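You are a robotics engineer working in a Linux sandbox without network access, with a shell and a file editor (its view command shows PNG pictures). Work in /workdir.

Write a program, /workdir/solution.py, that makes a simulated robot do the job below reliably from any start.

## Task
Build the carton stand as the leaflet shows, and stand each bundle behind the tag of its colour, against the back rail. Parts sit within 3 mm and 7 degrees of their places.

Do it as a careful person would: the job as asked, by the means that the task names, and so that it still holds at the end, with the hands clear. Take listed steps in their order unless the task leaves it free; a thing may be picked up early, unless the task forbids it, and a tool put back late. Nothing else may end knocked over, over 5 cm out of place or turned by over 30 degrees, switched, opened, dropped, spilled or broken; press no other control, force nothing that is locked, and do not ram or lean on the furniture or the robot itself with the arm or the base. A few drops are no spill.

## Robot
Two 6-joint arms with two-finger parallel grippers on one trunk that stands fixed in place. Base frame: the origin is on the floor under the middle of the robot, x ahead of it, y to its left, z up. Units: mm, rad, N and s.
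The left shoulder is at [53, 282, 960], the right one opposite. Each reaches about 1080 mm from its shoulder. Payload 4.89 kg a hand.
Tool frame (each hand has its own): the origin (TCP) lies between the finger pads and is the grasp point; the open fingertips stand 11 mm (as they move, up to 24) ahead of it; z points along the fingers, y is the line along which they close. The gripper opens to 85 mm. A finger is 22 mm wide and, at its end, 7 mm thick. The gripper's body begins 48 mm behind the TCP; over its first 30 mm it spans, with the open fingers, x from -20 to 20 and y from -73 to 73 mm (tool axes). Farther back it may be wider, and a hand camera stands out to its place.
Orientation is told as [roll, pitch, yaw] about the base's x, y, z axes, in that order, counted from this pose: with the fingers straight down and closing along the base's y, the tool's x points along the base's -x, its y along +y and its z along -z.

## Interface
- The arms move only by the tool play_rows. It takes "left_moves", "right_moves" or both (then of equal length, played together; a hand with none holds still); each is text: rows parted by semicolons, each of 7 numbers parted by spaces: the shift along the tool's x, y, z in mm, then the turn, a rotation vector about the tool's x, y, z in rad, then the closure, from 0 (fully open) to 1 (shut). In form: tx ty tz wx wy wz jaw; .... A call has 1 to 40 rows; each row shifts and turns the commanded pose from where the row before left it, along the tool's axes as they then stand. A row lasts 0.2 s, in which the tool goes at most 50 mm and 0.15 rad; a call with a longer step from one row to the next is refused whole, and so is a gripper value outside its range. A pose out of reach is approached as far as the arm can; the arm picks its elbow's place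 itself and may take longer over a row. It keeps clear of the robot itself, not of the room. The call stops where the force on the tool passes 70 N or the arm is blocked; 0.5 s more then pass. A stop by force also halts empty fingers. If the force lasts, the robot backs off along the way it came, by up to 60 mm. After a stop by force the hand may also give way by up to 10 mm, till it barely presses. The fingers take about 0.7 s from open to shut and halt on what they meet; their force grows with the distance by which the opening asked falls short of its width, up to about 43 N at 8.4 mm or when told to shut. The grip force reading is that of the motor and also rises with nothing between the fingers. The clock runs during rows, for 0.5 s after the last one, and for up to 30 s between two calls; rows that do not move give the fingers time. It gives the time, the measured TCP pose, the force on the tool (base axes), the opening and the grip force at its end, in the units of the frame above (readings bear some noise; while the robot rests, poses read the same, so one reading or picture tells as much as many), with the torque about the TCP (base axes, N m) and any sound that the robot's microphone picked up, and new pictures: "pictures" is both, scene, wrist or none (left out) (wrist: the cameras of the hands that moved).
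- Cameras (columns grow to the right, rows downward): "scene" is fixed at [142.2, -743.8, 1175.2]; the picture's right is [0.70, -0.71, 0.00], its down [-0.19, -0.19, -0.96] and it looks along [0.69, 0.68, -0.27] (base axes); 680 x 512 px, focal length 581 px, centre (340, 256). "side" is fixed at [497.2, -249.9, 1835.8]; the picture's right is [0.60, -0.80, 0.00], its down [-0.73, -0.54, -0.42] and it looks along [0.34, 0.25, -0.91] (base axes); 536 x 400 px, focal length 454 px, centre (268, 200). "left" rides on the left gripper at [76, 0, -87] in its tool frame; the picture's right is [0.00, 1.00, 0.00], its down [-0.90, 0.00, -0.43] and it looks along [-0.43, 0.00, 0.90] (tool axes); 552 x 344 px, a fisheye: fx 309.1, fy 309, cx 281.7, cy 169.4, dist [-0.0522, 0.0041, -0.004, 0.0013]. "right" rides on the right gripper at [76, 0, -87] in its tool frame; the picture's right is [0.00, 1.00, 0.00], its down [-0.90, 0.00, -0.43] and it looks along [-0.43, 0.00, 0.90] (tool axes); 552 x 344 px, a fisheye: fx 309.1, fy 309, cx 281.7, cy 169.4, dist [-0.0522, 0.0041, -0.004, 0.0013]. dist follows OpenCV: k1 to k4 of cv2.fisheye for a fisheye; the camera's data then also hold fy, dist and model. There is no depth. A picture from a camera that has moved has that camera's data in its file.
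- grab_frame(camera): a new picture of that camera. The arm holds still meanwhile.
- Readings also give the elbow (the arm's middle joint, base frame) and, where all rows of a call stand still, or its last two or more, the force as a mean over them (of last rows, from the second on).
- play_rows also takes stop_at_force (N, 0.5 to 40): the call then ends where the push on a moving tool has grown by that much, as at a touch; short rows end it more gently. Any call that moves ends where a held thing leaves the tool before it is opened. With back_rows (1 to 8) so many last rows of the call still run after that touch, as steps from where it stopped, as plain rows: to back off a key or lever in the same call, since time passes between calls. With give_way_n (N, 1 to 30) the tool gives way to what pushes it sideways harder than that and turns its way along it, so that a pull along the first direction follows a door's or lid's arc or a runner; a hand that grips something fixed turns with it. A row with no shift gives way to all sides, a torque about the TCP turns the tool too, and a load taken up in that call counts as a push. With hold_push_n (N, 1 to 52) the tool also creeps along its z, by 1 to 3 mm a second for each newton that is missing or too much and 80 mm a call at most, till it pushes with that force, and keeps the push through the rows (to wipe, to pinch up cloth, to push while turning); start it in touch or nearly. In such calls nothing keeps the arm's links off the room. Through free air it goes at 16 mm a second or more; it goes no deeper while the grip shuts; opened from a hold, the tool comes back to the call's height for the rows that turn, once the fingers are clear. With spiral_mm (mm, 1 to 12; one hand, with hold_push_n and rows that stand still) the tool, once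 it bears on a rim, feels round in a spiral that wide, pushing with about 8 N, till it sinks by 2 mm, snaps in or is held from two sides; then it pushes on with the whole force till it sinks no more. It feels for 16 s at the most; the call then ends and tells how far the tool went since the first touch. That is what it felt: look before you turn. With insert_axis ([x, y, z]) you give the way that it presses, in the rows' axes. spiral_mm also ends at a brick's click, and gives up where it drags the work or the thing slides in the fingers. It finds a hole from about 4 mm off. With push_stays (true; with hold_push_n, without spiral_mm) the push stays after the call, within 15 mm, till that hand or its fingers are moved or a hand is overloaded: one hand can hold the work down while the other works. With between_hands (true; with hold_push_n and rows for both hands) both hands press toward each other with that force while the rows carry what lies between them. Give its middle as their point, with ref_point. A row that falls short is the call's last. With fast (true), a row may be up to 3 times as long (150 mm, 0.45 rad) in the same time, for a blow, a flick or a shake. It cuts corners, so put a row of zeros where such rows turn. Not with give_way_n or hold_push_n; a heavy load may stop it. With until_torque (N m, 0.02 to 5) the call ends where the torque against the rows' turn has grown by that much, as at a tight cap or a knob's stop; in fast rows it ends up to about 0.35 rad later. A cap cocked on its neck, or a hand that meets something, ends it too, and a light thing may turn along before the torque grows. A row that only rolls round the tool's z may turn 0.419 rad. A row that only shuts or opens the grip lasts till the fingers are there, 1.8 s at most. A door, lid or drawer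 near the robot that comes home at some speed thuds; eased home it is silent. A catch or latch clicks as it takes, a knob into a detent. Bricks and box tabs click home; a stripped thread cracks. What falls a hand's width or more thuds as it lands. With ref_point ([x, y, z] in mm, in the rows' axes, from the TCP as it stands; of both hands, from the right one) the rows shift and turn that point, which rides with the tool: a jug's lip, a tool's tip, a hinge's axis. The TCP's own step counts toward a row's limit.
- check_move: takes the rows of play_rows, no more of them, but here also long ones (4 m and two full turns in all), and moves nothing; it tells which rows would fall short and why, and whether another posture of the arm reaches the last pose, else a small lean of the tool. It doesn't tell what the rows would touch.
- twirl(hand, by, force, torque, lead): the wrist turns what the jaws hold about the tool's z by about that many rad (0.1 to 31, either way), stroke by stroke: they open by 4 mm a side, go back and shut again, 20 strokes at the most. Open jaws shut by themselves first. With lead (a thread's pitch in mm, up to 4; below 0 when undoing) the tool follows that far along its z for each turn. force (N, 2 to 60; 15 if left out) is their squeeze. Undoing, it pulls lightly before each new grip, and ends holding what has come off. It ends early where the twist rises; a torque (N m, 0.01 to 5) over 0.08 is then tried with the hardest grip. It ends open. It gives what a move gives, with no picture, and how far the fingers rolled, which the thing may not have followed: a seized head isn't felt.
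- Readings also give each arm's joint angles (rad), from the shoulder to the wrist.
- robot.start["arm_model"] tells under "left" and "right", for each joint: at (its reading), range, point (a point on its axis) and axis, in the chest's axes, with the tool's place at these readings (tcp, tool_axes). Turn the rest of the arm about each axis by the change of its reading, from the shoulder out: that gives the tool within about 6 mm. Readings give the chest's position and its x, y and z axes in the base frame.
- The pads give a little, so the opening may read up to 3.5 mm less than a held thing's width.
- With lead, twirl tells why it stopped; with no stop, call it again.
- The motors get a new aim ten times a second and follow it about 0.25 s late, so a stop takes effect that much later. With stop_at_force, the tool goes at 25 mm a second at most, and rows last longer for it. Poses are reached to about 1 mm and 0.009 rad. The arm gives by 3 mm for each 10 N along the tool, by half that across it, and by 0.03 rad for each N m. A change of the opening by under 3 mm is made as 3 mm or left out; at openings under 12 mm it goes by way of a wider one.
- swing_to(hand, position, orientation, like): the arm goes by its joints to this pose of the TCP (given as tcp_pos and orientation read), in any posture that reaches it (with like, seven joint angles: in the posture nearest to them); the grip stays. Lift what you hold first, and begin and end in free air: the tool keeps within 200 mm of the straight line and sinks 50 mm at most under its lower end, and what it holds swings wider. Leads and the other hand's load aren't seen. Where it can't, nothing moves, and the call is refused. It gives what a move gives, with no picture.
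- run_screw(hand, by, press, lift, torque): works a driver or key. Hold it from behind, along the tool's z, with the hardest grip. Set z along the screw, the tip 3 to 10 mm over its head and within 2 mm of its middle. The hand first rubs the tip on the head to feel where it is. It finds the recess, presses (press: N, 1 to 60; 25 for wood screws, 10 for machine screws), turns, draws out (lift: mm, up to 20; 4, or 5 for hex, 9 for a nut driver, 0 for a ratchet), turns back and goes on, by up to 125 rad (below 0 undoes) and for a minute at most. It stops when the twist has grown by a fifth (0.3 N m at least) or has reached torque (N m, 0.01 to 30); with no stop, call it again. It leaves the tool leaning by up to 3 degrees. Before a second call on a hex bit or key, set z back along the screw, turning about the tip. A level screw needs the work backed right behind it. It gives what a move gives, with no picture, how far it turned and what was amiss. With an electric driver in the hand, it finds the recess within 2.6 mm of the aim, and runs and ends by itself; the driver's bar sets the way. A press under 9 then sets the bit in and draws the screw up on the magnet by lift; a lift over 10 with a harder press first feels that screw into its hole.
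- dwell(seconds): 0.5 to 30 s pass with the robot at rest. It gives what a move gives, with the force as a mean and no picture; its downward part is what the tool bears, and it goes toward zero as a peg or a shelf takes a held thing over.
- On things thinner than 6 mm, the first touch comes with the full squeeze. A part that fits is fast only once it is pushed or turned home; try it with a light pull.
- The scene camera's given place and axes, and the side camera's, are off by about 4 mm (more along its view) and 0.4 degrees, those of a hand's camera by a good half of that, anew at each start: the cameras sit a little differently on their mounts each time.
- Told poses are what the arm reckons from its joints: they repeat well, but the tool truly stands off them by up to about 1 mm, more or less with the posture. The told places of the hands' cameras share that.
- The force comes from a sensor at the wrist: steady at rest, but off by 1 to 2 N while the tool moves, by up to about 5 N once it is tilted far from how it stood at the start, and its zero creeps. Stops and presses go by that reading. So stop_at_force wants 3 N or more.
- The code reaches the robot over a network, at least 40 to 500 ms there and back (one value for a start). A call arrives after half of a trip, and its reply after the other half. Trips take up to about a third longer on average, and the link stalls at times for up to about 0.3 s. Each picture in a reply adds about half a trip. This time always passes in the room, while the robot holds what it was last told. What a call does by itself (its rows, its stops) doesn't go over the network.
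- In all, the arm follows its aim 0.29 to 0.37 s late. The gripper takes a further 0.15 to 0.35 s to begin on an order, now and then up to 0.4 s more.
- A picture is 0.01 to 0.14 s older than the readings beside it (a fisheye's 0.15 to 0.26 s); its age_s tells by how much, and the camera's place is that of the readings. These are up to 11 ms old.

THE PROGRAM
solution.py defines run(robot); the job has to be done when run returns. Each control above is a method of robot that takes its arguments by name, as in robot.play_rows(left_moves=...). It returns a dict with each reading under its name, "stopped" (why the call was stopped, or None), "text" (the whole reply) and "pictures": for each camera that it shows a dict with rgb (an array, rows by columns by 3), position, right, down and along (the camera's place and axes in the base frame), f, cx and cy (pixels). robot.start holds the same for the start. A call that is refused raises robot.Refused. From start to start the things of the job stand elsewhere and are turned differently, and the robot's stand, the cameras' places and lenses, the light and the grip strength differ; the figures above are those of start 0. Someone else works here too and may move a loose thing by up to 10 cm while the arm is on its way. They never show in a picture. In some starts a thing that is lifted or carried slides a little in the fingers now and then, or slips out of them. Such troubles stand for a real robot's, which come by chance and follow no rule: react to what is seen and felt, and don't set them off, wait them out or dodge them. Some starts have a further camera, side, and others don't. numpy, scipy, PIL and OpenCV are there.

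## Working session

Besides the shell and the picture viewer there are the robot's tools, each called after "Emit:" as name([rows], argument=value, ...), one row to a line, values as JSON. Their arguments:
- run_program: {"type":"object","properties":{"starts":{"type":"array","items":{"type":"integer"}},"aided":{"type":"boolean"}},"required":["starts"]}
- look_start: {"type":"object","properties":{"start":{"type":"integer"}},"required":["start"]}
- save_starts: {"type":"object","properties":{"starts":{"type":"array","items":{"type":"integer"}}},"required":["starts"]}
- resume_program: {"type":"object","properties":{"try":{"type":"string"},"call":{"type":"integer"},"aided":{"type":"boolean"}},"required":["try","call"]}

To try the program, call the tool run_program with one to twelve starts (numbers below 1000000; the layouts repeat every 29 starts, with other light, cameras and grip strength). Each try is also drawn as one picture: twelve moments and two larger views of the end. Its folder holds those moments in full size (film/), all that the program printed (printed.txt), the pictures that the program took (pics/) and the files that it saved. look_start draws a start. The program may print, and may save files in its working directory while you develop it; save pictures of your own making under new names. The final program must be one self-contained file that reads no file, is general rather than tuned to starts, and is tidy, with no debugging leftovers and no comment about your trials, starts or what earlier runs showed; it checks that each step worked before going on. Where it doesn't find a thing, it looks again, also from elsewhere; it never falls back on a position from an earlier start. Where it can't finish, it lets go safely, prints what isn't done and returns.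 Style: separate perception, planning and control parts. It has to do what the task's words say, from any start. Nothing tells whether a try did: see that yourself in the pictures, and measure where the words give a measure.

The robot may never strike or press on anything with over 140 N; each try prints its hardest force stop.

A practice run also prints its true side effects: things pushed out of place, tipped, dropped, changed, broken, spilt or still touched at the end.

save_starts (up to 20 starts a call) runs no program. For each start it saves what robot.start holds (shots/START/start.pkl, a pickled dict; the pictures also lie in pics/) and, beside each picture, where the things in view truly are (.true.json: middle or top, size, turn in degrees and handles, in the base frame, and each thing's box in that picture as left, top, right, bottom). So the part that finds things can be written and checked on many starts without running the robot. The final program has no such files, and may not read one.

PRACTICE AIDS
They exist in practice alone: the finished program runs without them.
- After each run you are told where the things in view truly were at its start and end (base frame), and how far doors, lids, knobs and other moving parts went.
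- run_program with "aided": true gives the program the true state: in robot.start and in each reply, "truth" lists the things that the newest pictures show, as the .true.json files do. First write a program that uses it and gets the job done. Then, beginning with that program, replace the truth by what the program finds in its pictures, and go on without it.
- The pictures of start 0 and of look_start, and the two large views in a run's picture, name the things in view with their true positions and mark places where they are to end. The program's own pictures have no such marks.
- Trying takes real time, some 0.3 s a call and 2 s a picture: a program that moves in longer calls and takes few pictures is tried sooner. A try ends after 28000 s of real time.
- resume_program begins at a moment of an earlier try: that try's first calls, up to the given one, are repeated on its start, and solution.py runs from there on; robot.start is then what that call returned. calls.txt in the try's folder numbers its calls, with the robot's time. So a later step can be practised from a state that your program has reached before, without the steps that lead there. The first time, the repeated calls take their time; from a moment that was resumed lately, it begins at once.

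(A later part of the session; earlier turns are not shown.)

```bash
cd /workdir && cat dev/util.py dev/truths.py dev/sheet.py dev/lib0.py; ls runs runs/*; ls shots/0 shots/0/pics; cat shots/0/pics/*side*.true.json | head -80
```

```text
import sys;sys.path.insert(0,'/workdir/dev')
from main import *
import main,json,pickle,glob,time
np.set_printoptions(precision=2,suppress=True,linewidth=200)
def loadview(f,gap=85,fix=None):
    d=json.load(open(f[:-4]+'.json'));d['rgb']=cv2.imread(f)[...,::-1].copy()
    a=Arm('left' if 'left' in f else 'right');a.gap=gap
    if fix: a.camera_fix=fix[a.hand]
    a.tool=pose(d['position'],frame(np.array(d['down']),np.array(d['along'])))@inverse(CAMERA_ON_TOOL)
    v=View(d,a,[a]);v.tool=a.tool;return v
def draw(v,items,others=Boxes(),s=2,crop=None,boxes=False):
    im=cv2.resize(np.clip(v.rgb*1.1,0,255).astype('u1'),None,fx=s,fy=s,interpolation=cv2.INTER_CUBIC)
    for k,(sh,w) in enumerate(items):
        rest=[a.boxes.at(b) for j,(a,b) in enumerate(items) if j!=k]
        e=find_edges(v,v.pose,sh,w,Boxes.joined([others,v.blind,*rest]),1)
        for p,f,m in zip(v.project(e.points),e.found,e.miss):
            cv2.circle(im,tuple(np.round((p+.5)*s-.5).astype(int)),1,(0,255,0) if f and abs(m)<1.2 else (255,0,255),-1)
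    if boxes:
        for p in v.project(v.blind.only(slice(0,14)).skin(5)): cv2.circle(im,tuple(np.round((p+.5)*s).astype(int)),0,(0,255,255),-1)
    if crop: im=im[crop[1]*s:crop[3]*s,crop[0]*s:crop[2]*s]
    return im[...,::-1].copy()
def tile(ims,cols,out='/workdir/dev/a.png'):
    h=max(i.shape[0] for i in ims);w=max(i.shape[1] for i in ims)
    S=np.zeros(((len(ims)+cols-1)//cols*h,cols*w,3),'u1')
    for k,i in enumerate(ims): S[k//cols*h:k//cols*h+i.shape[0],k%cols*w:k%cols*w+i.shape[1]]=i
    cv2.imwrite(out,S)
def P6(p): return np.r_[p[:3,3],rotvec_of(p[:3,:3])/DEG]
import json,glob,pickle,numpy as np
def truth(s):
    T={}
    for f in sorted(glob.glob(f'/workdir/shots/{s}/pics/*.true.json')):
        for t in json.load(open(f))['things']:
            T[(t['name'],tuple(t['centre']))]=t
    return list(T.values())
if __name__=='__main__':
  for s in range(29):
    try: d=pickle.load(open(f'/workdir/shots/{s}/start.pkl','rb'))
    except: continue
    T=truth(s)
    b=[t for t in T if t['name']=='stand base'][0]
    print('== start',s,list(d['pictures']),'base',b['centre'],b['yaw'],b['size'],'L',d['left_tcp_pos'],'R',d['right_tcp_pos'], 'scene',d['pictures']['scene']['position'])
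    a=np.radians(b['yaw']+90);R=np.array([[np.cos(a),np.sin(a)],[-np.sin(a),np.cos(a)]])
    o=[]
    for t in sorted(T,key=lambda t:(t['name'].split()[-1],t['centre'][1])):
        if t is b: continue
        p=R@(np.array(t['centre'][:2])-b['centre'][:2])
        o.append(f"{t['name'][:6]}{t['name'].split()[-1][:3]}({p[0]:.0f},{p[1]:.0f},{t['yaw']-b['yaw']:.0f})")
    print('   ',' '.join(o))
import sys,cv2,numpy as np
def sheet(files,out,cols=3,scale=1.0,labels=None,gamma=1.0):
    ims=[cv2.imread(f) for f in files]
    ims=[cv2.resize(i,None,fx=scale,fy=scale,interpolation=cv2.INTER_CUBIC if scale>1 else cv2.INTER_AREA) for i in ims]
    h=max(i.shape[0] for i in ims);w=max(i.shape[1] for i in ims)
    rows=(len(ims)+cols-1)//cols
    S=np.zeros((rows*h,cols*w,3),np.uint8)
    for k,i in enumerate(ims):
        if gamma!=1: i=(255*(i/255.)**gamma).astype(np.uint8)
        cv2.putText(i,labels[k] if labels else files[k][-30:],(4,14),0,0.45,(0,255,255),1)
        S[k//cols*h:k//cols*h+i.shape[0],k%cols*w:k%cols*w+i.shape[1]]=i
    cv2.imwrite(out,S)
if __name__=='__main__':
    sheet(sys.argv[4:],sys.argv[1],int(sys.argv[2]),float(sys.argv[3]),gamma=0.8)
import numpy as np, cv2, json, pickle, time
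from scipy.spatial.transform import Rotation as Rot
R0=np.diag([-1.,1.,-1.])
def rpy(r,p,y): return Rot.from_euler('xyz',[r,p,y]).as_matrix()@R0
class Ctl:
    def __init__(s,robot):
        s.r=robot; s.last=robot.start; s.jaw={'left':0.,'right':0.};s.cmd={h:s.pose(h) for h in s.jaw}
    def pose(s,h):
        return np.array(s.last[h+'_tcp_pos'],float), rpy(*s.last[h+'_orientation'])
    def rows(s,p,R,p2,R2,jaw,step=40,astep=0.12):
        w=Rot.from_matrix(R.T@R2).as_rotvec()
        n=int(max(1,np.ceil(np.linalg.norm(p2-p)/step),np.ceil(np.linalg.norm(w)/astep)))
        out=[];Rc=R
        for i in range(n):
            d=Rc.T@(p2-p)/n
            out.append(' '.join('%.4f'%v for v in [*d,*(w/n),jaw]))
            Rc=Rc@Rot.from_rotvec(w/n).as_matrix()
        return out
    def go(s,h,p2,R2=None,jaw=None,step=40,still=0,**kw):
        p,R=s.cmd[h]
        if R2 is None:R2=R
        if jaw is not None:s.jaw[h]=jaw
        rows=s.rows(p,R,np.array(p2,float),R2,s.jaw[h],step)+['0 0 0 0 0 0 %.4f'%s.jaw[h]]*still
        for i in range(0,len(rows),40):
            s.last=s.r.play_rows(**{h+'_moves':';'.join(rows[i:i+40])},**kw)
            if s.last['stopped']: break
        l=s.last
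        s.cmd[h]=(np.array(p2,float),R2)
        if l['stopped'] or 'hold_push_n' in kw or 'out of reach' in l['text']: s.cmd[h]=s.pose(h)
        if 'hold_push_n' in kw or 'out of reach' in l['text'] or 'sound' in l['text'] or 'heard' in l['text']: print([x for x in l['text'].split('\n') if not x.startswith(('left_','right_','chest','clock'))])
        print(h,'t=%.1f'%l['clock'],'aim',np.round(p2,1),'at',l[h+'_tcp_pos'],l[h+'_orientation'],'F',l[h+'_contact_force'],'T',l[h+'_torque'],'gap',l[h+'_finger_gap'],l[h+'_grip_force'],l['stopped'] or '')
        return l
    def snap(s,c):
        r=s.r.grab_frame(camera=c); return r
def stretch(h,p,R):
    """distance shoulder->wrist1 (max 817)"""
    sg=1 if h=='left' else -1
    z=R[...,2];d=p-242*z-np.array([60,420*sg,960.])
    r=np.hypot(d[...,0],d[...,1]);phi=np.arctan2(d[...,1],d[...,0])+sg*np.arcsin(134/r)
    e=np.stack([np.cos(phi),np.sin(phi),0*phi],-1);n=np.stack([-np.sin(phi),np.cos(phi),0*phi],-1)
    a=np.cross(z,n);a/=np.linalg.norm(a,axis=-1,keepdims=True)
    w=d-100*a
    return np.hypot((w*e).sum(-1),w[...,2])
runs:
002_start1
004_start0
005_start0
006_start0

runs/002_start1:
pics

runs/004_start0:
calls.txt
film
film.png
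pics
printed.txt
solution.py

runs/005_start0:
calls.txt
film
film.png
pics
printed.txt
solution.py

runs/006_start0:
calls.txt
film
film.png
pics
printed.txt
solution.py
shots/0:
pics
start.pkl

shots/0/pics:
000_left.json
000_left.png
000_left.true.json
000_right.json
000_right.png
000_right.true.json
000_scene.json
000_scene.png
000_scene.true.json
000_side.json
000_side.png
000_side.true.json
{"time_s": 0.0, "things": [{"name": "stand base", "centre": [898.0, -81.0, 778.0], "size": [250.0, 250.0, 40.0], "yaw": -88.0, "tilt": 0, "foot_top_z": [758.0, 798.0], "box": [240, 166, 377, 296]}, {"name": "wire hoop", "centre": [905.0, 279.0, 805.0], "size": [6.0, 98.0, 86.0], "yaw": -88.0, "tilt": 0, "foot_top_z": [762.0, 848.0], "box": [187, 126, 212, 162]}, {"name": "wire hoop", "centre": [907.0, 234.0, 805.0], "size": [6.0, 98.0, 86.0], "yaw": -88.0, "tilt": 0, "foot_top_z": [762.0, 848.0], "box": [201, 134, 225, 170]}, {"name": "wire hoop", "centre": [909.0, 189.0, 805.0], "size": [6.0, 98.0, 86.0], "yaw": -88.0, "tilt": 0, "foot_top_z": [762.0, 848.0], "box": [215, 143, 239, 179]}, {"name": "wire hoop", "centre": [910.0, 144.0, 805.0], "size": [6.0, 98.0, 86.0], "yaw": -88.0, "tilt": 0, "foot_top_z": [762.0, 848.0], "box": [229, 151, 252, 187]}, {"name": "wire hoop", "centre": [912.0, 99.0, 805.0], "size": [6.0, 98.0, 86.0], "yaw": -88.0, "tilt": 0, "foot_top_z": [762.0, 848.0], "box": [243, 160, 266, 196]}, {"name": "back rail", "centre": [733.0, -87.0, 772.0], "size": [240.0, 18.0, 28.0], "yaw": -88.0, "tilt": 0, "foot_top_z": [758.0, 786.0], "box": [230, 248, 305, 296]}, {"name": "green size tag", "centre": [780.0, 152.0, 787.0], "size": [34.0, 6.0, 50.0], "yaw": -88.0, "tilt": 0, "foot_top_z": [762.0, 812.0], "box": [201, 201, 214, 215]}, {"name": "green-banded bundle",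 "centre": [897.0, -323.0, 808.0], "size": [34.0, 125.0, 100.0], "yaw": -88.0, "tilt": 0, "foot_top_z": [758.0, 858.0], "box": [372, 248, 420, 310]}, {"name": "blue size tag", "centre": [775.0, 280.0, 787.0], "size": [34.0, 6.0, 50.0], "yaw": -88.0, "tilt": 0, "foot_top_z": [762.0, 812.0], "box": [161, 175, 175, 189]}, {"name": "blue-banded bundle", "centre": [901.0, -455.0, 813.0], "size": [34.0, 145.0, 110.0], "yaw": -88.0, "tilt": 0, "foot_top_z": [758.0, 868.0], "box": [421, 275, 478, 346]}, {"name": "orange size tag", "centre": [782.0, 88.0, 787.0], "size": [34.0, 6.0, 50.0], "yaw": -88.0, "tilt": 0, "foot_top_z": [762.0, 812.0], "box": [221, 214, 234, 228]}, {"name": "orange-banded bundle", "centre": [894.0, -257.0, 819.0], "size": [34.0, 165.0, 122.0], "yaw": -88.0, "tilt": 0, "foot_top_z": [758.0, 880.0], "box": [344, 222, 401, 301]}, {"name": "red size tag", "centre": [778.0, 216.0, 787.0], "size": [34.0, 6.0, 50.0], "yaw": -88.0, "tilt": 0, "foot_top_z": [762.0, 812.0], "box": [181, 188, 194, 202]}, {"name": "red-banded bundle", "centre": [899.0, -389.0, 826.0], "size": [34.0, 185.0, 136.0], "yaw": -88.0, "tilt": 0, "foot_top_z": [758.0, 894.0], "box": [391, 248, 459, 337]}, {"name": "tag holder", "centre": [779.0, 184.0, 767.0], "size": [246.0, 48.0, 18.0], "yaw": -88.0, "tilt": 0, "foot_top_z": [758.0, 776.0], "box": [156, 173, 243, 239]}]}
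```

View /workdir/start0/pics/000_side.png

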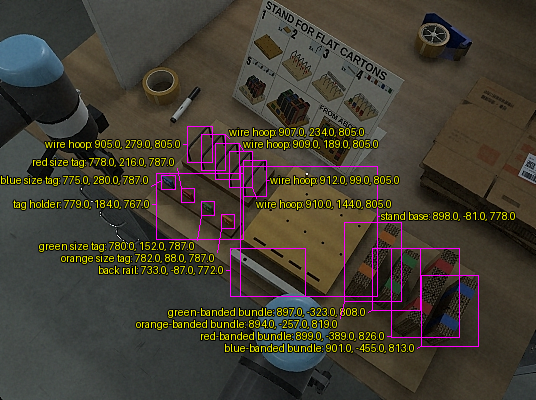

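View /workdir/runs/006_start0/film.png

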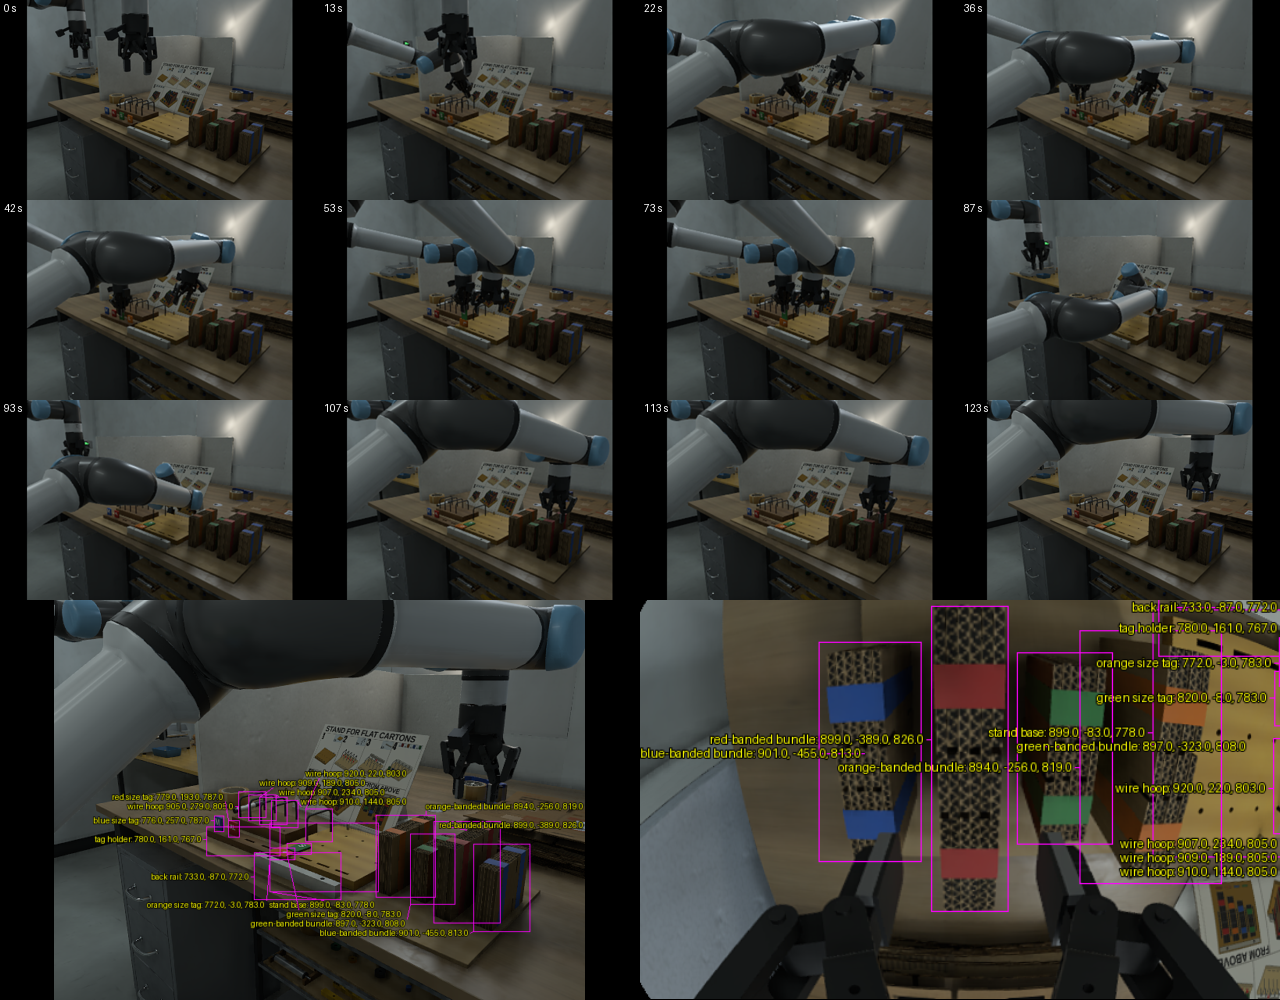

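```bash
cd /workdir && python dev/truths.py | cut -c1-330; for r in 004 005 006; do ls runs/${r}_start0/pics/*.png | xargs -n1 basename | tr '\n' ' '; echo; done
```

```text
== start 0 ['scene', 'right', 'left', 'side'] base [898.0, -81.0, 778.0] -88.0 [250.0, 250.0, 40.0] L [641.8, 257.3, 1095.0] R [571.8, -226.6, 1084.1] scene [ 142.2 -743.8 1175.2]
    blue-bbun(-10,-374,0) red-babun(-10,-308,0) green-bun(-9,-242,0) orangebun(-10,-176,0) tag hohol(-110,269,0) wire hhoo(20,179,0) wire hhoo(20,224,0) wire hhoo(20,269,0) wire hhoo(20,314,0) wire hhoo(20,360,0) back rrai(-165,-0,0) orangetag(-110,173,0) green tag(-110,237,0) red sitag(-110,301,0) blue stag(-110,365,0)
== start 1 ['scene', 'right', 'left', 'side'] base [835.0, -120.0, 778.0] -90.0 [250.0, 250.0, 40.0] L [618.1, 301.3, 1097.0] R [616.4, -238.9, 1041.4] scene [  95.1  471.5 1220.5]
    stand boa(-30,0,0) blue-bbun(-10,-373,0) red-babun(-10,-307,0) green-bun(-10,-241,0) orangebun(-10,-175,0) wire hhoo(20,180,0) wire hhoo(20,225,0) wire hhoo(20,270,0) wire hhoo(20,315,0) wire hhoo(20,360,0) back rrai(-165,64,-1) orangetag(-110,173,0) green tag(-110,237,0) red sitag(-110,301,0) blue stag(-110,365,0)
== start 2 ['scene', 'right', 'left', 'side'] base [849.0, -88.0, 778.0] -90.0 [250.0, 250.0, 40.0] L [636.0, 215.7, 1020.7] R [604.7, -323.7, 1092.3] scene [ 379.   640.5 1159.1]
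    blue-bbun(-11,-373,0) red-babun(-11,-307,0) green-bun(-25,-255,183) orangebun(-11,-175,0) tag hohol(-110,269,0) wire hhoo(20,180,0) wire hhoo(20,225,0) wire hhoo(20,270,0) wire hhoo(20,315,0) wire hhoo(20,360,0) back rrai(-165,0,0) orangetag(-110,173,0) green tag(-110,237,0) red sitag(-110,301,0) blue stag(-110,365,0)
== start 3 ['scene', 'right', 'left', 'side'] base [801.0, -32.0, 778.0] -89.0 [250.0, 250.0, 40.0] L [659.5, 348.9, 1089.3] R [532.5, -175.0, 1071.9] scene [ 161.1  594.1 1302.7]
    blue-bbun(-14,-373,0) red-babun(-13,-307,0) green-bun(-12,-241,0) orangebun(-12,-175,0) tag hohol(-108,270,0) wire hhoo(21,181,0) wire hhoo(21,226,0) wire hhoo(22,271,0) wire hhoo(22,316,0) wire hhoo(22,361,0) back rrai(-165,2,0) orangetag(-109,174,0) green tag(-109,238,0) red sitag(-108,302,0) blue stag(-108,366,0)
== start 4 ['scene', 'right', 'left', 'side'] base [893.0, -82.0, 778.0] -89.0 [250.0, 250.0, 40.0] L [534.5, 170.2, 1074.7] R [518.9, -210.8, 1088.7] scene [ 352.   684.9 1225.6]
    blue-bbun(-9,-373,0) red-babun(-8,-307,0) green-bun(-9,-241,0) orangebun(-9,-175,0) tag hohol(-110,269,0) wire hhoo(19,181,0) wire hhoo(19,226,0) wire hhoo(19,271,0) wire hhoo(19,316,0) wire hhoo(19,361,0) back rrai(-165,-0,0) orangetag(-110,173,0) green tag(-111,237,0) red sitag(-111,301,0) blue stag(-112,365,0)
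== start 5 ['scene', 'right', 'left', 'side'] base [835.0, -70.0, 778.0] -90.0 [250.0, 250.0, 40.0] L [585.7, 292.7, 1048.6] R [563.9, -194.3, 1049.5] scene [ 295.9  701.6 1116.5]
    blue-bbun(-10,-373,0) red-babun(-10,-307,0) green-bun(-10,-241,0) orangebun(-10,-175,0) tag hohol(-110,269,0) wire hhoo(20,180,0) wire hhoo(20,225,0) wire hhoo(20,270,0) wire hhoo(20,315,0) wire hhoo(20,360,0) back rrai(-165,0,0) orangetag(-110,173,0) green tag(-110,237,0) red sitag(-110,301,0) blue stag(-110,365,0)
== start 6 ['scene', 'right', 'left', 'side'] base [785.0, -70.0, 778.0] -90.0 [250.0, 250.0, 40.0] L [506.4, 240.7, 1075.7] R [543.1, -288.7, 1100.1] scene [  68.  -736.6 1082. ]
    blue-bbun(-10,-373,0) red-babun(-10,-307,0) green-bun(-10,-241,0) orangebun(-10,-175,0) tag hohol(-110,269,0) wire hhoo(20,180,0) wire hhoo(20,225,0) wire hhoo(20,270,0) wire hhoo(20,315,0) wire hhoo(20,360,0) back rrai(-165,0,0) orangetag(-110,173,0) green tag(-110,237,0) red sitag(-110,301,0) blue stag(-110,365,0)
== start 7 ['scene', 'right', 'left', 'side'] base [804.0, 26.0, 778.0] -88.0 [250.0, 250.0, 40.0] L [625.3, 418.5, 1106.7] R [583.3, -132.4, 1086.8] scene [ 109.   653.6 1282.2]
    blue-bbun(-11,-373,0) red-babun(-11,-307,0) green-bun(-10,-242,0) orangebun(-10,-176,0) tag hohol(-110,269,0) wire hhoo(20,179,0) wire hhoo(20,224,0) wire hhoo(20,269,0) wire hhoo(21,314,0) wire hhoo(21,360,0) back rrai(-165,-0,0) orangetag(-110,173,0) green tag(-110,237,0) red sitag(-110,301,0) blue stag(-109,365,0)
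== start 8 ['scene', 'right', 'left', 'side'] base [894.0, -127.0, 778.0] -90.0 [250.0, 250.0, 40.0] L [522.8, 202.2, 1001.8] R [596.9, -338.3, 1100.3] scene [ 309.1  930.6 1445. ]
    blue-bbun(-8,-373,0) red-babun(-9,-307,0) green-bun(-9,-241,0) orangebun(-9,-175,0) tag hohol(-111,269,0) wire hhoo(20,180,0) wire hhoo(19,225,0) wire hhoo(19,270,0) wire hhoo(19,315,0) wire hhoo(19,360,0) back rrai(-165,0,0) orangetag(-110,173,0) green tag(-111,237,0) red sitag(-111,301,0) blue stag(-111,365,0)
== start 9 ['scene', 'right', 'left', 'side'] base [811.0, -70.0, 778.0] -3.0 [250.0, 250.0, 40.0] L [563.0, 239.0, 1058.2] R [532.2, -176.1, 1032.2] scene [  84.1 1014.7 1217.9]
    blue-bbun(-374,16,-87) red-babun(-308,20,-87) green-bun(-243,23,-87) orangebun(-177,27,-87) tag hohol(262,150,-87) wire hhoo(179,15,-87) wire hhoo(224,18,-87) wire hhoo(269,20,-87) wire hhoo(314,22,-87) wire hhoo(359,25,-87) back rrai(-10,191,-87) orangetag(166,145,-87) green tag(230,148,-87) red sitag(293,152,-87) blue stag
== start 10 ['scene', 'right', 'left', 'side'] base [835.0, -20.0, 778.0] -90.0 [250.0, 250.0, 40.0] L [664.0, 347.1, 1010.8] R [649.0, -285.0, 1109.2] scene [ 221.1 -698.3 1192.7]
    blue-bbun(-10,-373,0) red-babun(-10,-307,0) green-bun(-10,-241,0) orangebun(-10,-175,0) tag hohol(-110,269,0) wire hhoo(20,180,0) wire hhoo(20,225,0) wire hhoo(20,270,0) wire hhoo(20,315,0) wire hhoo(20,360,0) back rrai(-165,0,0) orangetag(-110,173,0) green tag(-110,237,0) red sitag(-110,301,0) blue stag(-110,365,0)
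== start 11 ['scene', 'right', 'left', 'side'] base [885.0, -120.0, 778.0] -90.0 [250.0, 250.0, 40.0] L [531.0, 179.4, 1094.6] R [613.5, -327.3, 1046.2] scene [ 150.9 -778.3 1074.6]
    blue-bbun(-10,-373,0) red-babun(-10,-307,0) green-bun(-10,-241,0) orangebun(-10,-175,0) tag hohol(-110,269,0) wire hhoo(20,180,0) wire hhoo(20,225,0) wire hhoo(20,270,0) wire hhoo(20,315,0) wire hhoo(20,360,0) back rrai(-165,0,0) orangetag(-110,173,0) green tag(-110,237,0) red sitag(-110,301,0) blue stag(-110,365,0)
== start 12 ['scene', 'right', 'left', 'side'] base [853.0, -138.0, 778.0] -88.0 [250.0, 250.0, 40.0] L [605.2, 217.7, 1052.6] R [370.7, -640.6, 1018.7] scene [ 227.3  666.  1151.5]
    blue-bbun(-11,-373,0) red-babun(-11,-307,0) green-bun(-10,-241,0) orangebun(-10,-175,0) tag hohol(-110,269,0) wire hhoo(20,180,0) wire hhoo(20,225,0) wire hhoo(20,270,0) wire hhoo(20,315,0) wire hhoo(20,361,0) back rrai(-165,1,0) orangetag(-110,173,0) green tag(-110,237,0) red sitag(-110,301,0) blue stag(-110,365,0)
== start 13 ['scene', 'right', 'left', 'side'] base [870.0, 17.0, 778.0] 1.0 [250.0, 250.0, 40.0] L [664.2, 443.2, 1084.5] R [573.7, -208.9, 1098.9] scene [  48.8 -541.1 1149.6]
    blue-bbun(-359,51,-91) red-babun(-293,50,-91) green-bun(-227,49,-91) orangebun(-161,48,-91) tag hohol(284,140,-91) wire hhoo(193,12,-91) wire hhoo(238,11,-91) wire hhoo(283,10,-91) wire hhoo(328,9,-91) wire hhoo(373,8,-91) back rrai(16,200,-91) orangetag(189,142,-91) green tag(252,141,-91) red sitag(316,139,-91) blue stag(38
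== start 14 ['scene', 'right', 'left', 'side'] base [840.0, -27.0, 778.0] -90.0 [250.0, 250.0, 40.0] L [607.1, 365.3, 1068.8] R [540.9, -147.0, 1080.6] scene [-218.   709.7 1183.6]
    blue-bbun(-17,-372,-1) red-babun(-8,-307,0) green-bun(-9,-241,0) orangebun(-9,-175,0) tag hohol(-111,268,0) wire hhoo(20,180,0) wire hhoo(19,225,0) wire hhoo(19,270,0) wire hhoo(19,315,0) wire hhoo(19,360,0) back rrai(-165,-1,0) orangetag(-110,172,0) green tag(-111,236,0) red sitag(-111,300,0) blue stag(-111,364,0)
== start 15 ['scene', 'right', 'left', 'side'] base [847.0, -27.0, 778.0] -90.0 [250.0, 250.0, 40.0] L [629.6, 303.9, 1002.8] R [535.5, -164.6, 1083.2] scene [  97.5 -645.9 1150.7]
    blue-bbun(-11,-373,0) red-babun(-11,-307,0) green-bun(-11,-241,0) orangebun(-10,-175,0) tag hohol(-110,269,0) wire hhoo(20,180,0) wire hhoo(20,225,0) wire hhoo(20,270,0) wire hhoo(20,315,0) wire hhoo(21,360,0) back rrai(-165,0,0) orangetag(-110,173,0) green tag(-110,237,0) red sitag(-110,301,0) blue stag(-109,365,0)
== start 16 ['scene', 'right', 'left', 'side'] base [850.0, -180.0, 778.0] -89.0 [250.0, 250.0, 40.0] L [687.0, 214.1, 1030.1] R [596.7, -323.0, 1006.6] scene [ 273.7  954.7 1233.1]
    blue-bbun(-11,-373,0) red-babun(-10,-307,0) green-bun(-10,-241,0) orangebun(-10,-175,0) tag hohol(-110,269,0) wire hhoo(20,180,0) wire hhoo(20,225,0) wire hhoo(20,270,0) wire hhoo(20,315,0) wire hhoo(20,360,0) back rrai(-165,-0,0) orangetag(-110,173,0) green tag(-110,237,0) red sitag(-110,301,0) blue stag(-110,365,0)
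== start 17 ['scene', 'right', 'left', 'side'] base [885.0, -20.0, 778.0] -90.0 [250.0, 250.0, 40.0] L [586.6, 313.4, 1055.3] R [523.4, -199.6, 1086.0] scene [ 176.5  567.8 1156.9]
    blue-bbun(-10,-373,0) red-babun(-10,-307,0) green-bun(-10,-241,0) orangebun(-10,-175,0) tag hohol(-110,269,0) wire hhoo(20,180,0) wire hhoo(20,225,0) wire hhoo(20,270,0) wire hhoo(20,315,0) wire hhoo(20,360,0) back rrai(-165,0,0) orangetag(-110,173,0) green tag(-110,237,0) red sitag(-110,301,0) blue stag(-110,365,0)
== start 18 ['scene', 'right', 'left', 'side'] base [842.0, -181.0, 778.0] -91.0 [250.0, 250.0, 40.0] L [549.5, 112.4, 1036.1] R [638.7, -453.6, 1075.4] scene [  48.  -718.4 1219.6]
    blue-bbun(-10,-373,0) red-babun(-11,-307,0) green-bun(-11,-241,0) orangebun(-10,-175,0) tag hohol(-110,269,0) wire hhoo(20,179,0) wire hhoo(20,224,0) wire hhoo(20,269,0) wire hhoo(20,314,0) wire hhoo(20,359,0) back rrai(-165,0,0) orangetag(-110,173,0) green tag(-110,237,0) red sitag(-110,301,0) blue stag(-110,365,0)
== start 19 ['scene', 'right', 'left', 'side'] base [835.0, -20.0, 778.0] -90.0 [250.0, 250.0, 40.0] L [519.7, 211.2, 1036.0] R [564.9, -230.6, 1107.6] scene [ 159.7  659.6 1250.9]
    blue-bbun(-17,-392,22) red-babun(-10,-307,0) green-bun(-10,-241,0) orangebun(-10,-175,0) tag hohol(-110,269,0) wire hhoo(20,180,0) wire hhoo(20,225,0) wire hhoo(20,270,0) wire hhoo(20,315,0) wire hhoo(20,360,0) back rrai(-165,0,0) orangetag(-110,173,0) green tag(-110,237,0) red sitag(-110,301,0) blue stag(-110,365,0)
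== start 20 ['scene', 'right', 'left', 'side'] base [785.0, -180.0, 778.0] -90.0 [250.0, 250.0, 40.0] L [543.9, 137.1, 1091.1] R [597.3, -387.5, 1070.7] scene [ 211.4  533.3 1195. ]
    blue-bbun(-7,-373,0) red-babun(-8,-307,0) green-bun(-8,-241,0) orangebun(-9,-175,0) tag hohol(-112,268,0) wire hhoo(19,180,0) wire hhoo(18,225,0) wire hhoo(18,270,0) wire hhoo(18,315,0) wire hhoo(17,360,0) back rrai(-165,-1,0) orangetag(-111,172,0) green tag(-112,236,0) red sitag(-112,300,0) blue stag(-113,364,0)
== start 21 ['scene', 'right', 'left', 'side'] base [801.0, -80.0, 778.0] -89.0 [250.0, 250.0, 40.0] L [612.9, 294.9, 1019.0] R [698.5, -248.6, 1012.5] scene [-203.2 1227.5 1392.6]
    blue-bbun(-11,-373,0) red-babun(-10,-307,0) green-bun(-10,-241,0) orangebun(-10,-175,0) tag hohol(-109,269,0) wire hhoo(20,180,0) wire hhoo(21,225,0) wire hhoo(21,270,0) wire hhoo(20,315,0) wire hhoo(21,360,0) back rrai(-167,77,177) orangetag(-109,173,0) green tag(-109,237,0) red sitag(-109,301,0) blue stag(-109,365,0)
== start 22 ['scene', 'right', 'left', 'side'] base [901.0, -136.0, 778.0] -89.0 [250.0, 250.0, 40.0] L [523.6, 200.1, 1087.4] R [566.5, -277.2, 1006.1] scene [ 469.2  640.8 1287.4]
    stand boa(-30,-0,0) blue-bbun(-9,-373,0) red-babun(-9,-307,0) green-bun(-9,-241,0) orangebun(-10,-175,0) wire hhoo(19,180,0) wire hhoo(19,225,0) wire hhoo(19,270,0) wire hhoo(18,315,0) wire hhoo(18,360,0) back rrai(-165,-1,0) orangetag(-111,173,0) green tag(-111,237,0) red sitag(-111,301,0) blue stag(-112,365,0)
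== start 23 ['scene', 'right', 'left', 'side'] base [885.0, -20.0, 778.0] -90.0 [250.0, 250.0, 40.0] L [619.1, 284.9, 1047.7] R [579.1, -139.8, 1002.7] scene [-191.3 1293.2 1302.8]
    blue-bbun(-14,-390,208) red-babun(-10,-307,0) green-bun(-10,-241,0) orangebun(-10,-175,0) tag hohol(-110,269,0) wire hhoo(20,180,0) wire hhoo(20,225,0) wire hhoo(20,270,0) wire hhoo(20,315,0) wire hhoo(20,360,0) back rrai(-165,0,0) orangetag(-110,173,0) green tag(-110,237,0) red sitag(-110,301,0) blue stag(-110,365,0)
== start 24 ['scene', 'right', 'left', 'side'] base [857.0, 28.0, 778.0] -88.0 [250.0, 250.0, 40.0] L [497.3, 257.6, 1106.0] R [549.3, -111.5, 1023.7] scene [  81.1 -593.9 1101.6]
    stand boa(-30,0,0) blue-bbun(-9,-373,0) red-babun(-9,-307,0) green-bun(-9,-241,0) orangebun(-9,-175,0) wire hhoo(19,180,0) wire hhoo(19,225,0) wire hhoo(19,270,0) wire hhoo(19,316,0) wire hhoo(19,360,0) back rrai(-165,-0,0) orangetag(-111,173,0) green tag(-111,237,0) red sitag(-112,301,0) blue stag(-111,364,0)
== start 25 ['scene', 'right', 'left', 'side'] base [785.0, -70.0, 778.0] -90.0 [250.0, 250.0, 40.0] L [682.3, 248.2, 1004.9] R [693.0, -334.3, 1011.6] scene [-145.8  810.5 1274.7]
    blue-bbun(-10,-373,0) red-babun(-10,-307,0) green-bun(-10,-241,0) orangebun(-10,-175,0) tag hohol(-110,269,0) wire hhoo(20,180,0) wire hhoo(20,225,0) wire hhoo(20,270,0) wire hhoo(20,315,0) wire hhoo(20,360,0) back rrai(-165,0,0) orangetag(-110,173,0) green tag(-110,237,0) red sitag(-110,301,0) blue stag(-110,365,0)
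== start 26 ['scene', 'right', 'left', 'side'] base [855.0, -38.0, 778.0] -88.0 [250.0, 250.0, 40.0] L [505.3, 242.7, 1074.1] R [634.0, -285.7, 1100.5] scene [ 140.   610.2 1157.9]
    blue-bbun(-9,-373,0) red-babun(-10,-307,0) green-bun(-9,-241,0) orangebun(-10,-175,0) tag hohol(-111,269,0) wire hhoo(19,180,0) wire hhoo(19,225,0) wire hhoo(18,271,0) wire hhoo(19,316,0) wire hhoo(19,361,0) back rrai(-165,-0,0) orangetag(-111,173,0) green tag(-111,237,0) red sitag(-112,301,0) blue stag(-111,365,0)
== start 27 ['scene', 'right', 'left', 'side'] base [885.0, -20.0, 778.0] -90.0 [250.0, 250.0, 40.0] L [522.1, 203.7, 1089.3] R [641.1, -259.0, 1086.0] scene [ 141.  1036.1 1259.3]
    blue-bbun(-10,-373,0) red-babun(-10,-307,0) green-bun(-10,-241,0) orangebun(-10,-175,0) tag hohol(-110,269,0) wire hhoo(20,180,0) wire hhoo(20,225,0) wire hhoo(20,270,0) wire hhoo(20,315,0) wire hhoo(20,360,0) back rrai(-165,0,0) orangetag(-110,173,0) green tag(-110,237,0) red sitag(-110,301,0) blue stag(-110,365,0)
== start 28 ['scene', 'right', 'left', 'side'] base [889.0, -69.0, 778.0] -90.0 [250.0, 250.0, 40.0] L [531.8, 175.5, 1109.5] R [573.2, -253.6, 1018.4] scene [ 387.7  715.  1151.4]
    blue-bbun(-7,-373,0) red-babun(-8,-307,0) green-bun(-8,-241,0) orangebun(-9,-175,0) tag hohol(-112,268,0) wire hhoo(19,180,0) wire hhoo(18,225,0) wire hhoo(18,270,0) wire hhoo(18,315,0) wire hhoo(17,360,0) back rrai(-165,-2,0) orangetag(-111,172,0) green tag(-112,236,0) red sitag(-112,300,0) blue stag(-113,364,0)
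000_left.png 000_right.png 000_scene.png 000_side.png 003_left.png 006_left.png 009_left.png 012_left.png 016_right.png 018_right.png 020_right.png 023_right.png 026_right.png 
000_left.png 000_right.png 000_scene.png 000_side.png 046_left.png 049_left.png 051_left.png 052_right.png 055_left.png 056_right.png 058_left.png 059_right.png 062_left.png 063_right.png 067_right.png 073_right.png 087_right.png 
000_left.png 000_right.png 000_scene.png 000_side.png 002_left.png 007_left.png 011_left.png 014_left.png 017_right.png 019_right.png 022_right.png 025_right.png 028_left.png 033_left.png 036_left.png 042_left.png 043_right.png 045_right.png 048_right.png 051_right.png 078_right.png 
```

```bash
cd /workdir && cat runs/006_start0/printed.txt | cut -c1-220 | head -120; python dev/sheet.py dev/a.png 4 0.7 runs/004_start0/pics/0{03,06,09,12}_left.png runs/004_start0/pics/0{16,18,20,23,26}_right.png runs/005_start0/pics/0{46,49,51,55,58,62}_left.png runs/005_start0/pics/0{52,56,59,63,67,73,87}_right.png
```

```text
left t=3.0 aim [906.1  99.4 936.7] at [905.6, 99.2, 936.7] [-0.002, -0.45, 0.031] F [-0.4, -0.1, -0.3] T [0.03, -0.1, 0.01] gap 25.1 0.1 
left t=5.3 aim [906.1  99.4 856.7] at [905.7, 99.3, 856.9] [-0.002, -0.45, 0.031] F [-0.1, 0.0, 0.0] T [0.04, -0.04, 0.01] gap 25.1 0.1 
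weigh [0.1, -0.1, -0.1] [0.04, -0.02, 0.02]
left t=9.7 aim [906.1  99.4 856.7] at [905.6, 99.4, 857.0] [-0.002, -0.45, 0.031] F [0.0, 0.0, -0.1] T [0.04, -0.04, 0.02] gap 5.9 41.6 
left t=12.8 aim [906.1  99.4 896.7] at [905.8, 99.4, 897.0] [-0.002, -0.45, 0.031] F [-0.7, 0.0, -0.6] T [0.05, -0.11, 0.0] gap 5.9 41.4 
weigh [-0.6, -0.2, -0.5] [0.07, -0.11, 0.01]
left t=16.2 aim [913.7  23.6 896.7] at [913.6, 23.1, 896.8] [-0.002, -0.45, 0.031] F [-1.0, 0.3, -0.8] T [-0.01, -0.17, -0.02] gap 5.9 41.4 
left t=17.6 aim [913.7  23.6 880.7] at [913.8, 23.2, 881.1] [-0.002, -0.45, 0.033] F [0.0, -0.9, -0.2] T [0.14, 0.0, 0.06] gap 5.9 41.4 
right t=21.9 aim [ 921.8 -190.2  960. ] at [922.1, -190.6, 959.8] [0.0, -0.302, 1.604] F [-0.6, -0.6, -0.2] T [0.08, -0.09, -0.02] gap 85.3 0.0 
right t=24.1 aim [ 919.4 -120.3  900. ] at [919.5, -120.0, 900.2] [0.0, -0.302, 1.604] F [-0.5, -0.2, 0.0] T [0.02, -0.07, -0.01] gap 85.3 0.0 
left t=27.1 aim [913.7  23.6 853.7] at [913.8, 23.6, 854.7] [-0.002, -0.45, 0.033] F [0.5, 0.6, 2.4] T [-0.05, 0.04, -0.03] gap 5.9 41.4 
left t=29.7 aim [913.7  23.6 853.7] at [913.9, 23.8, 853.9] [-0.002, -0.45, 0.033] F [-0.4, -0.1, 0.7] T [0.03, -0.05, 0.02] gap 25.9 0.0 
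left t=31.2 aim [913.7  23.6 953.7] at [914.0, 23.5, 953.2] [-0.002, -0.449, 0.033] F [0.0, 0.3, 0.2] T [0.0, -0.02, -0.03] gap 25.9 0.1 
left t=35.5 aim [779.8 152.  901. ] at [779.7, 151.8, 901.1] [-0.001, 0.002, -1.536] F [0.2, -1.0, 0.1] T [0.14, 0.02, 0.0] gap 25.9 0.1 
left t=37.9 aim [779.8 152.  821. ] at [779.6, 151.8, 820.6] [-0.001, 0.002, -1.536] F [0.0, -0.5, 0.6] T [0.08, 0.0, 0.01] gap 25.9 0.2 
weigh [-0.3, -0.2, 0.4] [0.03, -0.06, 0.02]
left t=42.1 aim [779.8 152.  821. ] at [779.6, 151.8, 820.7] [-0.001, 0.002, -1.536] F [-0.3, -0.3, 0.3] T [0.04, -0.05, 0.01] gap 5.9 41.5 
left t=45.2 aim [779.8 152.  861. ] at [779.5, 151.9, 861.1] [-0.001, 0.002, -1.536] F [0.3, -0.4, -0.8] T [0.06, 0.04, -0.01] gap 5.9 41.3 
weigh [0.1, -0.7, -0.2] [0.08, 0.01, -0.01]
right t=49.7 aim [ 771.2 -175.5  900. ] at [771.5, -175.4, 900.4] [-0.002, -0.304, 1.004] F [-0.1, 0.6, 0.0] T [-0.08, -0.02, -0.02] gap 85.3 0.2 
left t=51.4 aim [789.3  -6.7 861. ] at [790.7, -6.2, 872.0] [0.012, 0.007, -1.534] F [0.1, 6.2, 19.6] T [0.15, 0.02, 0.02] gap 5.9 41.5 
left t=52.9 aim [789.3  -6.7 845. ] at [791.3, -6.7, 871.8] [0.019, 0.003, -1.534] F [-3.2, 6.5, 47.2] T [0.28, 0.27, -0.01] gap 5.9 41.3 
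left t=54.8 aim [789.3  -6.7 818. ] at [793.1, -8.3, 871.8] [0.019, 0.002, -1.534] F [-0.1, 1.0, 3.2] T [-0.03, 0.09, -0.01] gap 5.9 41.7 stopped in row 3 (left hand): the force on the tool changed by as much as was aske
["left joints allow a turn about the tool's z of: [1.745, -4.189]", 'the left tool went since the first touch: [1.0, 2.4, -0.2]']
left t=72.5 aim [793.1  -8.3 871.8] at [793.6, -6.0, 871.6] [0.019, -0.005, -1.555] F [-1.1, -1.0, 7.0] T [-0.08, -0.09, 0.0] gap 5.9 41.8 
left t=75.5 aim [793.6  -6.  871.6] at [794.5, -5.4, 871.8] [0.019, -0.005, -1.555] F [-0.2, -0.2, 0.1] T [0.03, -0.03, 0.0] gap 25.9 0.1 
left t=76.9 aim [793.6  -6.  971.6] at [793.0, -4.3, 966.8] [0.019, 0.004, -1.534] F [-0.4, -0.6, -0.2] T [0.07, -0.06, -0.01] gap 25.9 0.0 
left t=79.9 aim [ 650  300 1050] at [643.8, 298.1, 1048.1] [0.021, 0.002, -1.534] F [-0.4, 0.2, 0.0] T [-0.01, -0.05, 0.01] gap 25.9 0.0 
right t=82.6 aim [958.  -78.9 900. ] at [958.1, -78.9, 900.5] [0.005, -0.651, 0.028] F [-0.4, 0.7, 0.0] T [-0.1, -0.07, -0.07] gap 85.3 0.0 
right t=84.3 aim [1047.9  -75.8  810. ] at [1047.9, -75.9, 811.5] [0.005, -0.651, 0.03] F [0.9, 1.2, 0.5] T [-0.15, 0.13, -0.11] gap 85.3 0.1 
right t=87.4 aim [1047.9  -75.8  780. ] at [1050.9, -75.0, 820.3] [0.01, -0.679, 0.025] F [0.0, 1.2, -0.4] T [-0.14, -0.05, -0.12] gap 85.3 0.0 stopped in row 6 (right hand): the arm was blocked (forearm on something out
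right t=88.8 aim [1041.9  -75.3  820.3] at [1041.5, -75.5, 820.5] [0.01, -0.679, 0.025] F [0.5, 0.9, 0.5] T [-0.1, 0.07, -0.09] gap 85.3 0.1 
right t=90.4 aim [1032.9  -75.6  820.3] at [1032.6, -75.8, 820.5] [0.01, -0.679, 0.025] F [-0.1, 0.7, 0.5] T [-0.08, 0.01, -0.07] gap 85.3 0.1 
right t=91.8 aim [1023.9  -75.9  820.3] at [1024.3, -76.0, 820.4] [0.01, -0.679, 0.025] F [-0.1, 0.8, 0.8] T [-0.1, 0.04, -0.08] gap 85.3 0.1 
right t=93.3 aim [1014.9  -76.3  820.3] at [1014.7, -76.4, 820.9] [0.01, -0.679, 0.025] F [-0.1, 1.0, 0.7] T [-0.11, 0.04, -0.09] gap 85.3 0.1 
right t=94.7 aim [1005.9  -76.6  820.3] at [1006.0, -76.3, 821.2] [0.01, -0.679, 0.025] F [0.3, 1.0, 0.3] T [-0.12, 0.03, -0.1] gap 85.3 0.1 
right t=96.0 aim [1010.9  -76.4  870.3] at [1010.5, -76.3, 870.0] [0.01, -0.677, 0.025] F [0.2, 0.7, -0.4] T [-0.09, -0.03, -0.08] gap 85.3 0.0 
right t=98.1 aim [ 898.  -81. 1000.] at [897.8, -81.0, 1000.4] [0.004, -0.647, 0.033] F [-0.3, 0.8, 0.2] T [-0.1, -0.05, -0.08] gap 85.3 0.1 
right t=101.0 aim [ 898.8 -389.2  977. ] at [898.4, -389.4, 977.6] [0.0, 0.002, 0.037] F [0.0, 0.6, -0.2] T [-0.09, -0.01, 0.01] gap 51.3 0.1 
right t=103.1 aim [ 898.8 -389.2  897. ] at [898.5, -389.3, 897.8] [-0.001, 0.0, 0.037] F [0.3, 0.3, 0.2] T [-0.03, 0.02, 0.02] gap 51.3 0.1 
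weigh [0.3, 0.3, 0.1] [-0.04, 0.03, 0.02]
right t=107.0 aim [ 898.8 -389.2  897. ] at [898.5, -389.3, 897.9] [-0.001, 0.0, 0.037] F [0.2, 0.4, 0.2] T [-0.05, 0.02, 0.02] gap 37.3 0.1 
right t=108.9 aim [ 898.8 -389.2  897. ] at [898.5, -389.3, 897.9] [-0.001, 0.0, 0.037] F [0.1, 0.4, 0.2] T [-0.04, 0.0, 0.03] gap 34.3 4.3 
right t=111.2 aim [ 898.8 -389.2  897. ] at [898.5, -389.3, 898.0] [-0.002, -0.001, 0.037] F [-0.4, 0.2, 0.6] T [-0.02, -0.03, 0.01] gap 34.0 18.4 
right t=113.3 aim [ 898.8 -389.2  897. ] at [898.4, -389.2, 898.1] [-0.002, -0.001, 0.037] F [-0.7, 0.3, 0.1] T [-0.04, -0.07, 0.01] gap 33.2 39.0 
right t=114.9 aim [ 898.8 -389.2  917. ] at [898.3, -389.2, 917.7] [-0.002, 0.0, 0.037] F [0.3, 0.0, -2.1] T [0.01, 0.04, 0.01] gap 33.2 38.3 
weigh [0.2, -0.1, -2.2] [0.03, 0.02, 0.0]
right t=119.5 aim [ 898.8 -389.2  894. ] at [898.8, -389.4, 898.3] [-0.002, -0.003, 0.037] F [-0.4, 0.4, 0.4] T [-0.05, -0.05, 0.02] gap 33.2 38.1 stopped in row 8 (right hand): the force on the tool changed by as much a
right t=121.8 aim [ 898.8 -389.4  898.3] at [898.8, -389.4, 898.3] [-0.002, -0.001, 0.037] F [0.3, 0.3, 0.2] T [-0.03, 0.03, 0.01] gap 51.3 0.1 
right t=123.0 aim [ 898.8 -389.2  977. ] at [898.7, -389.2, 976.5] [-0.002, -0.003, 0.037] F [0.0, -0.3, -0.9] T [0.05, 0.0, 0.01] gap 51.3 0.0 
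```

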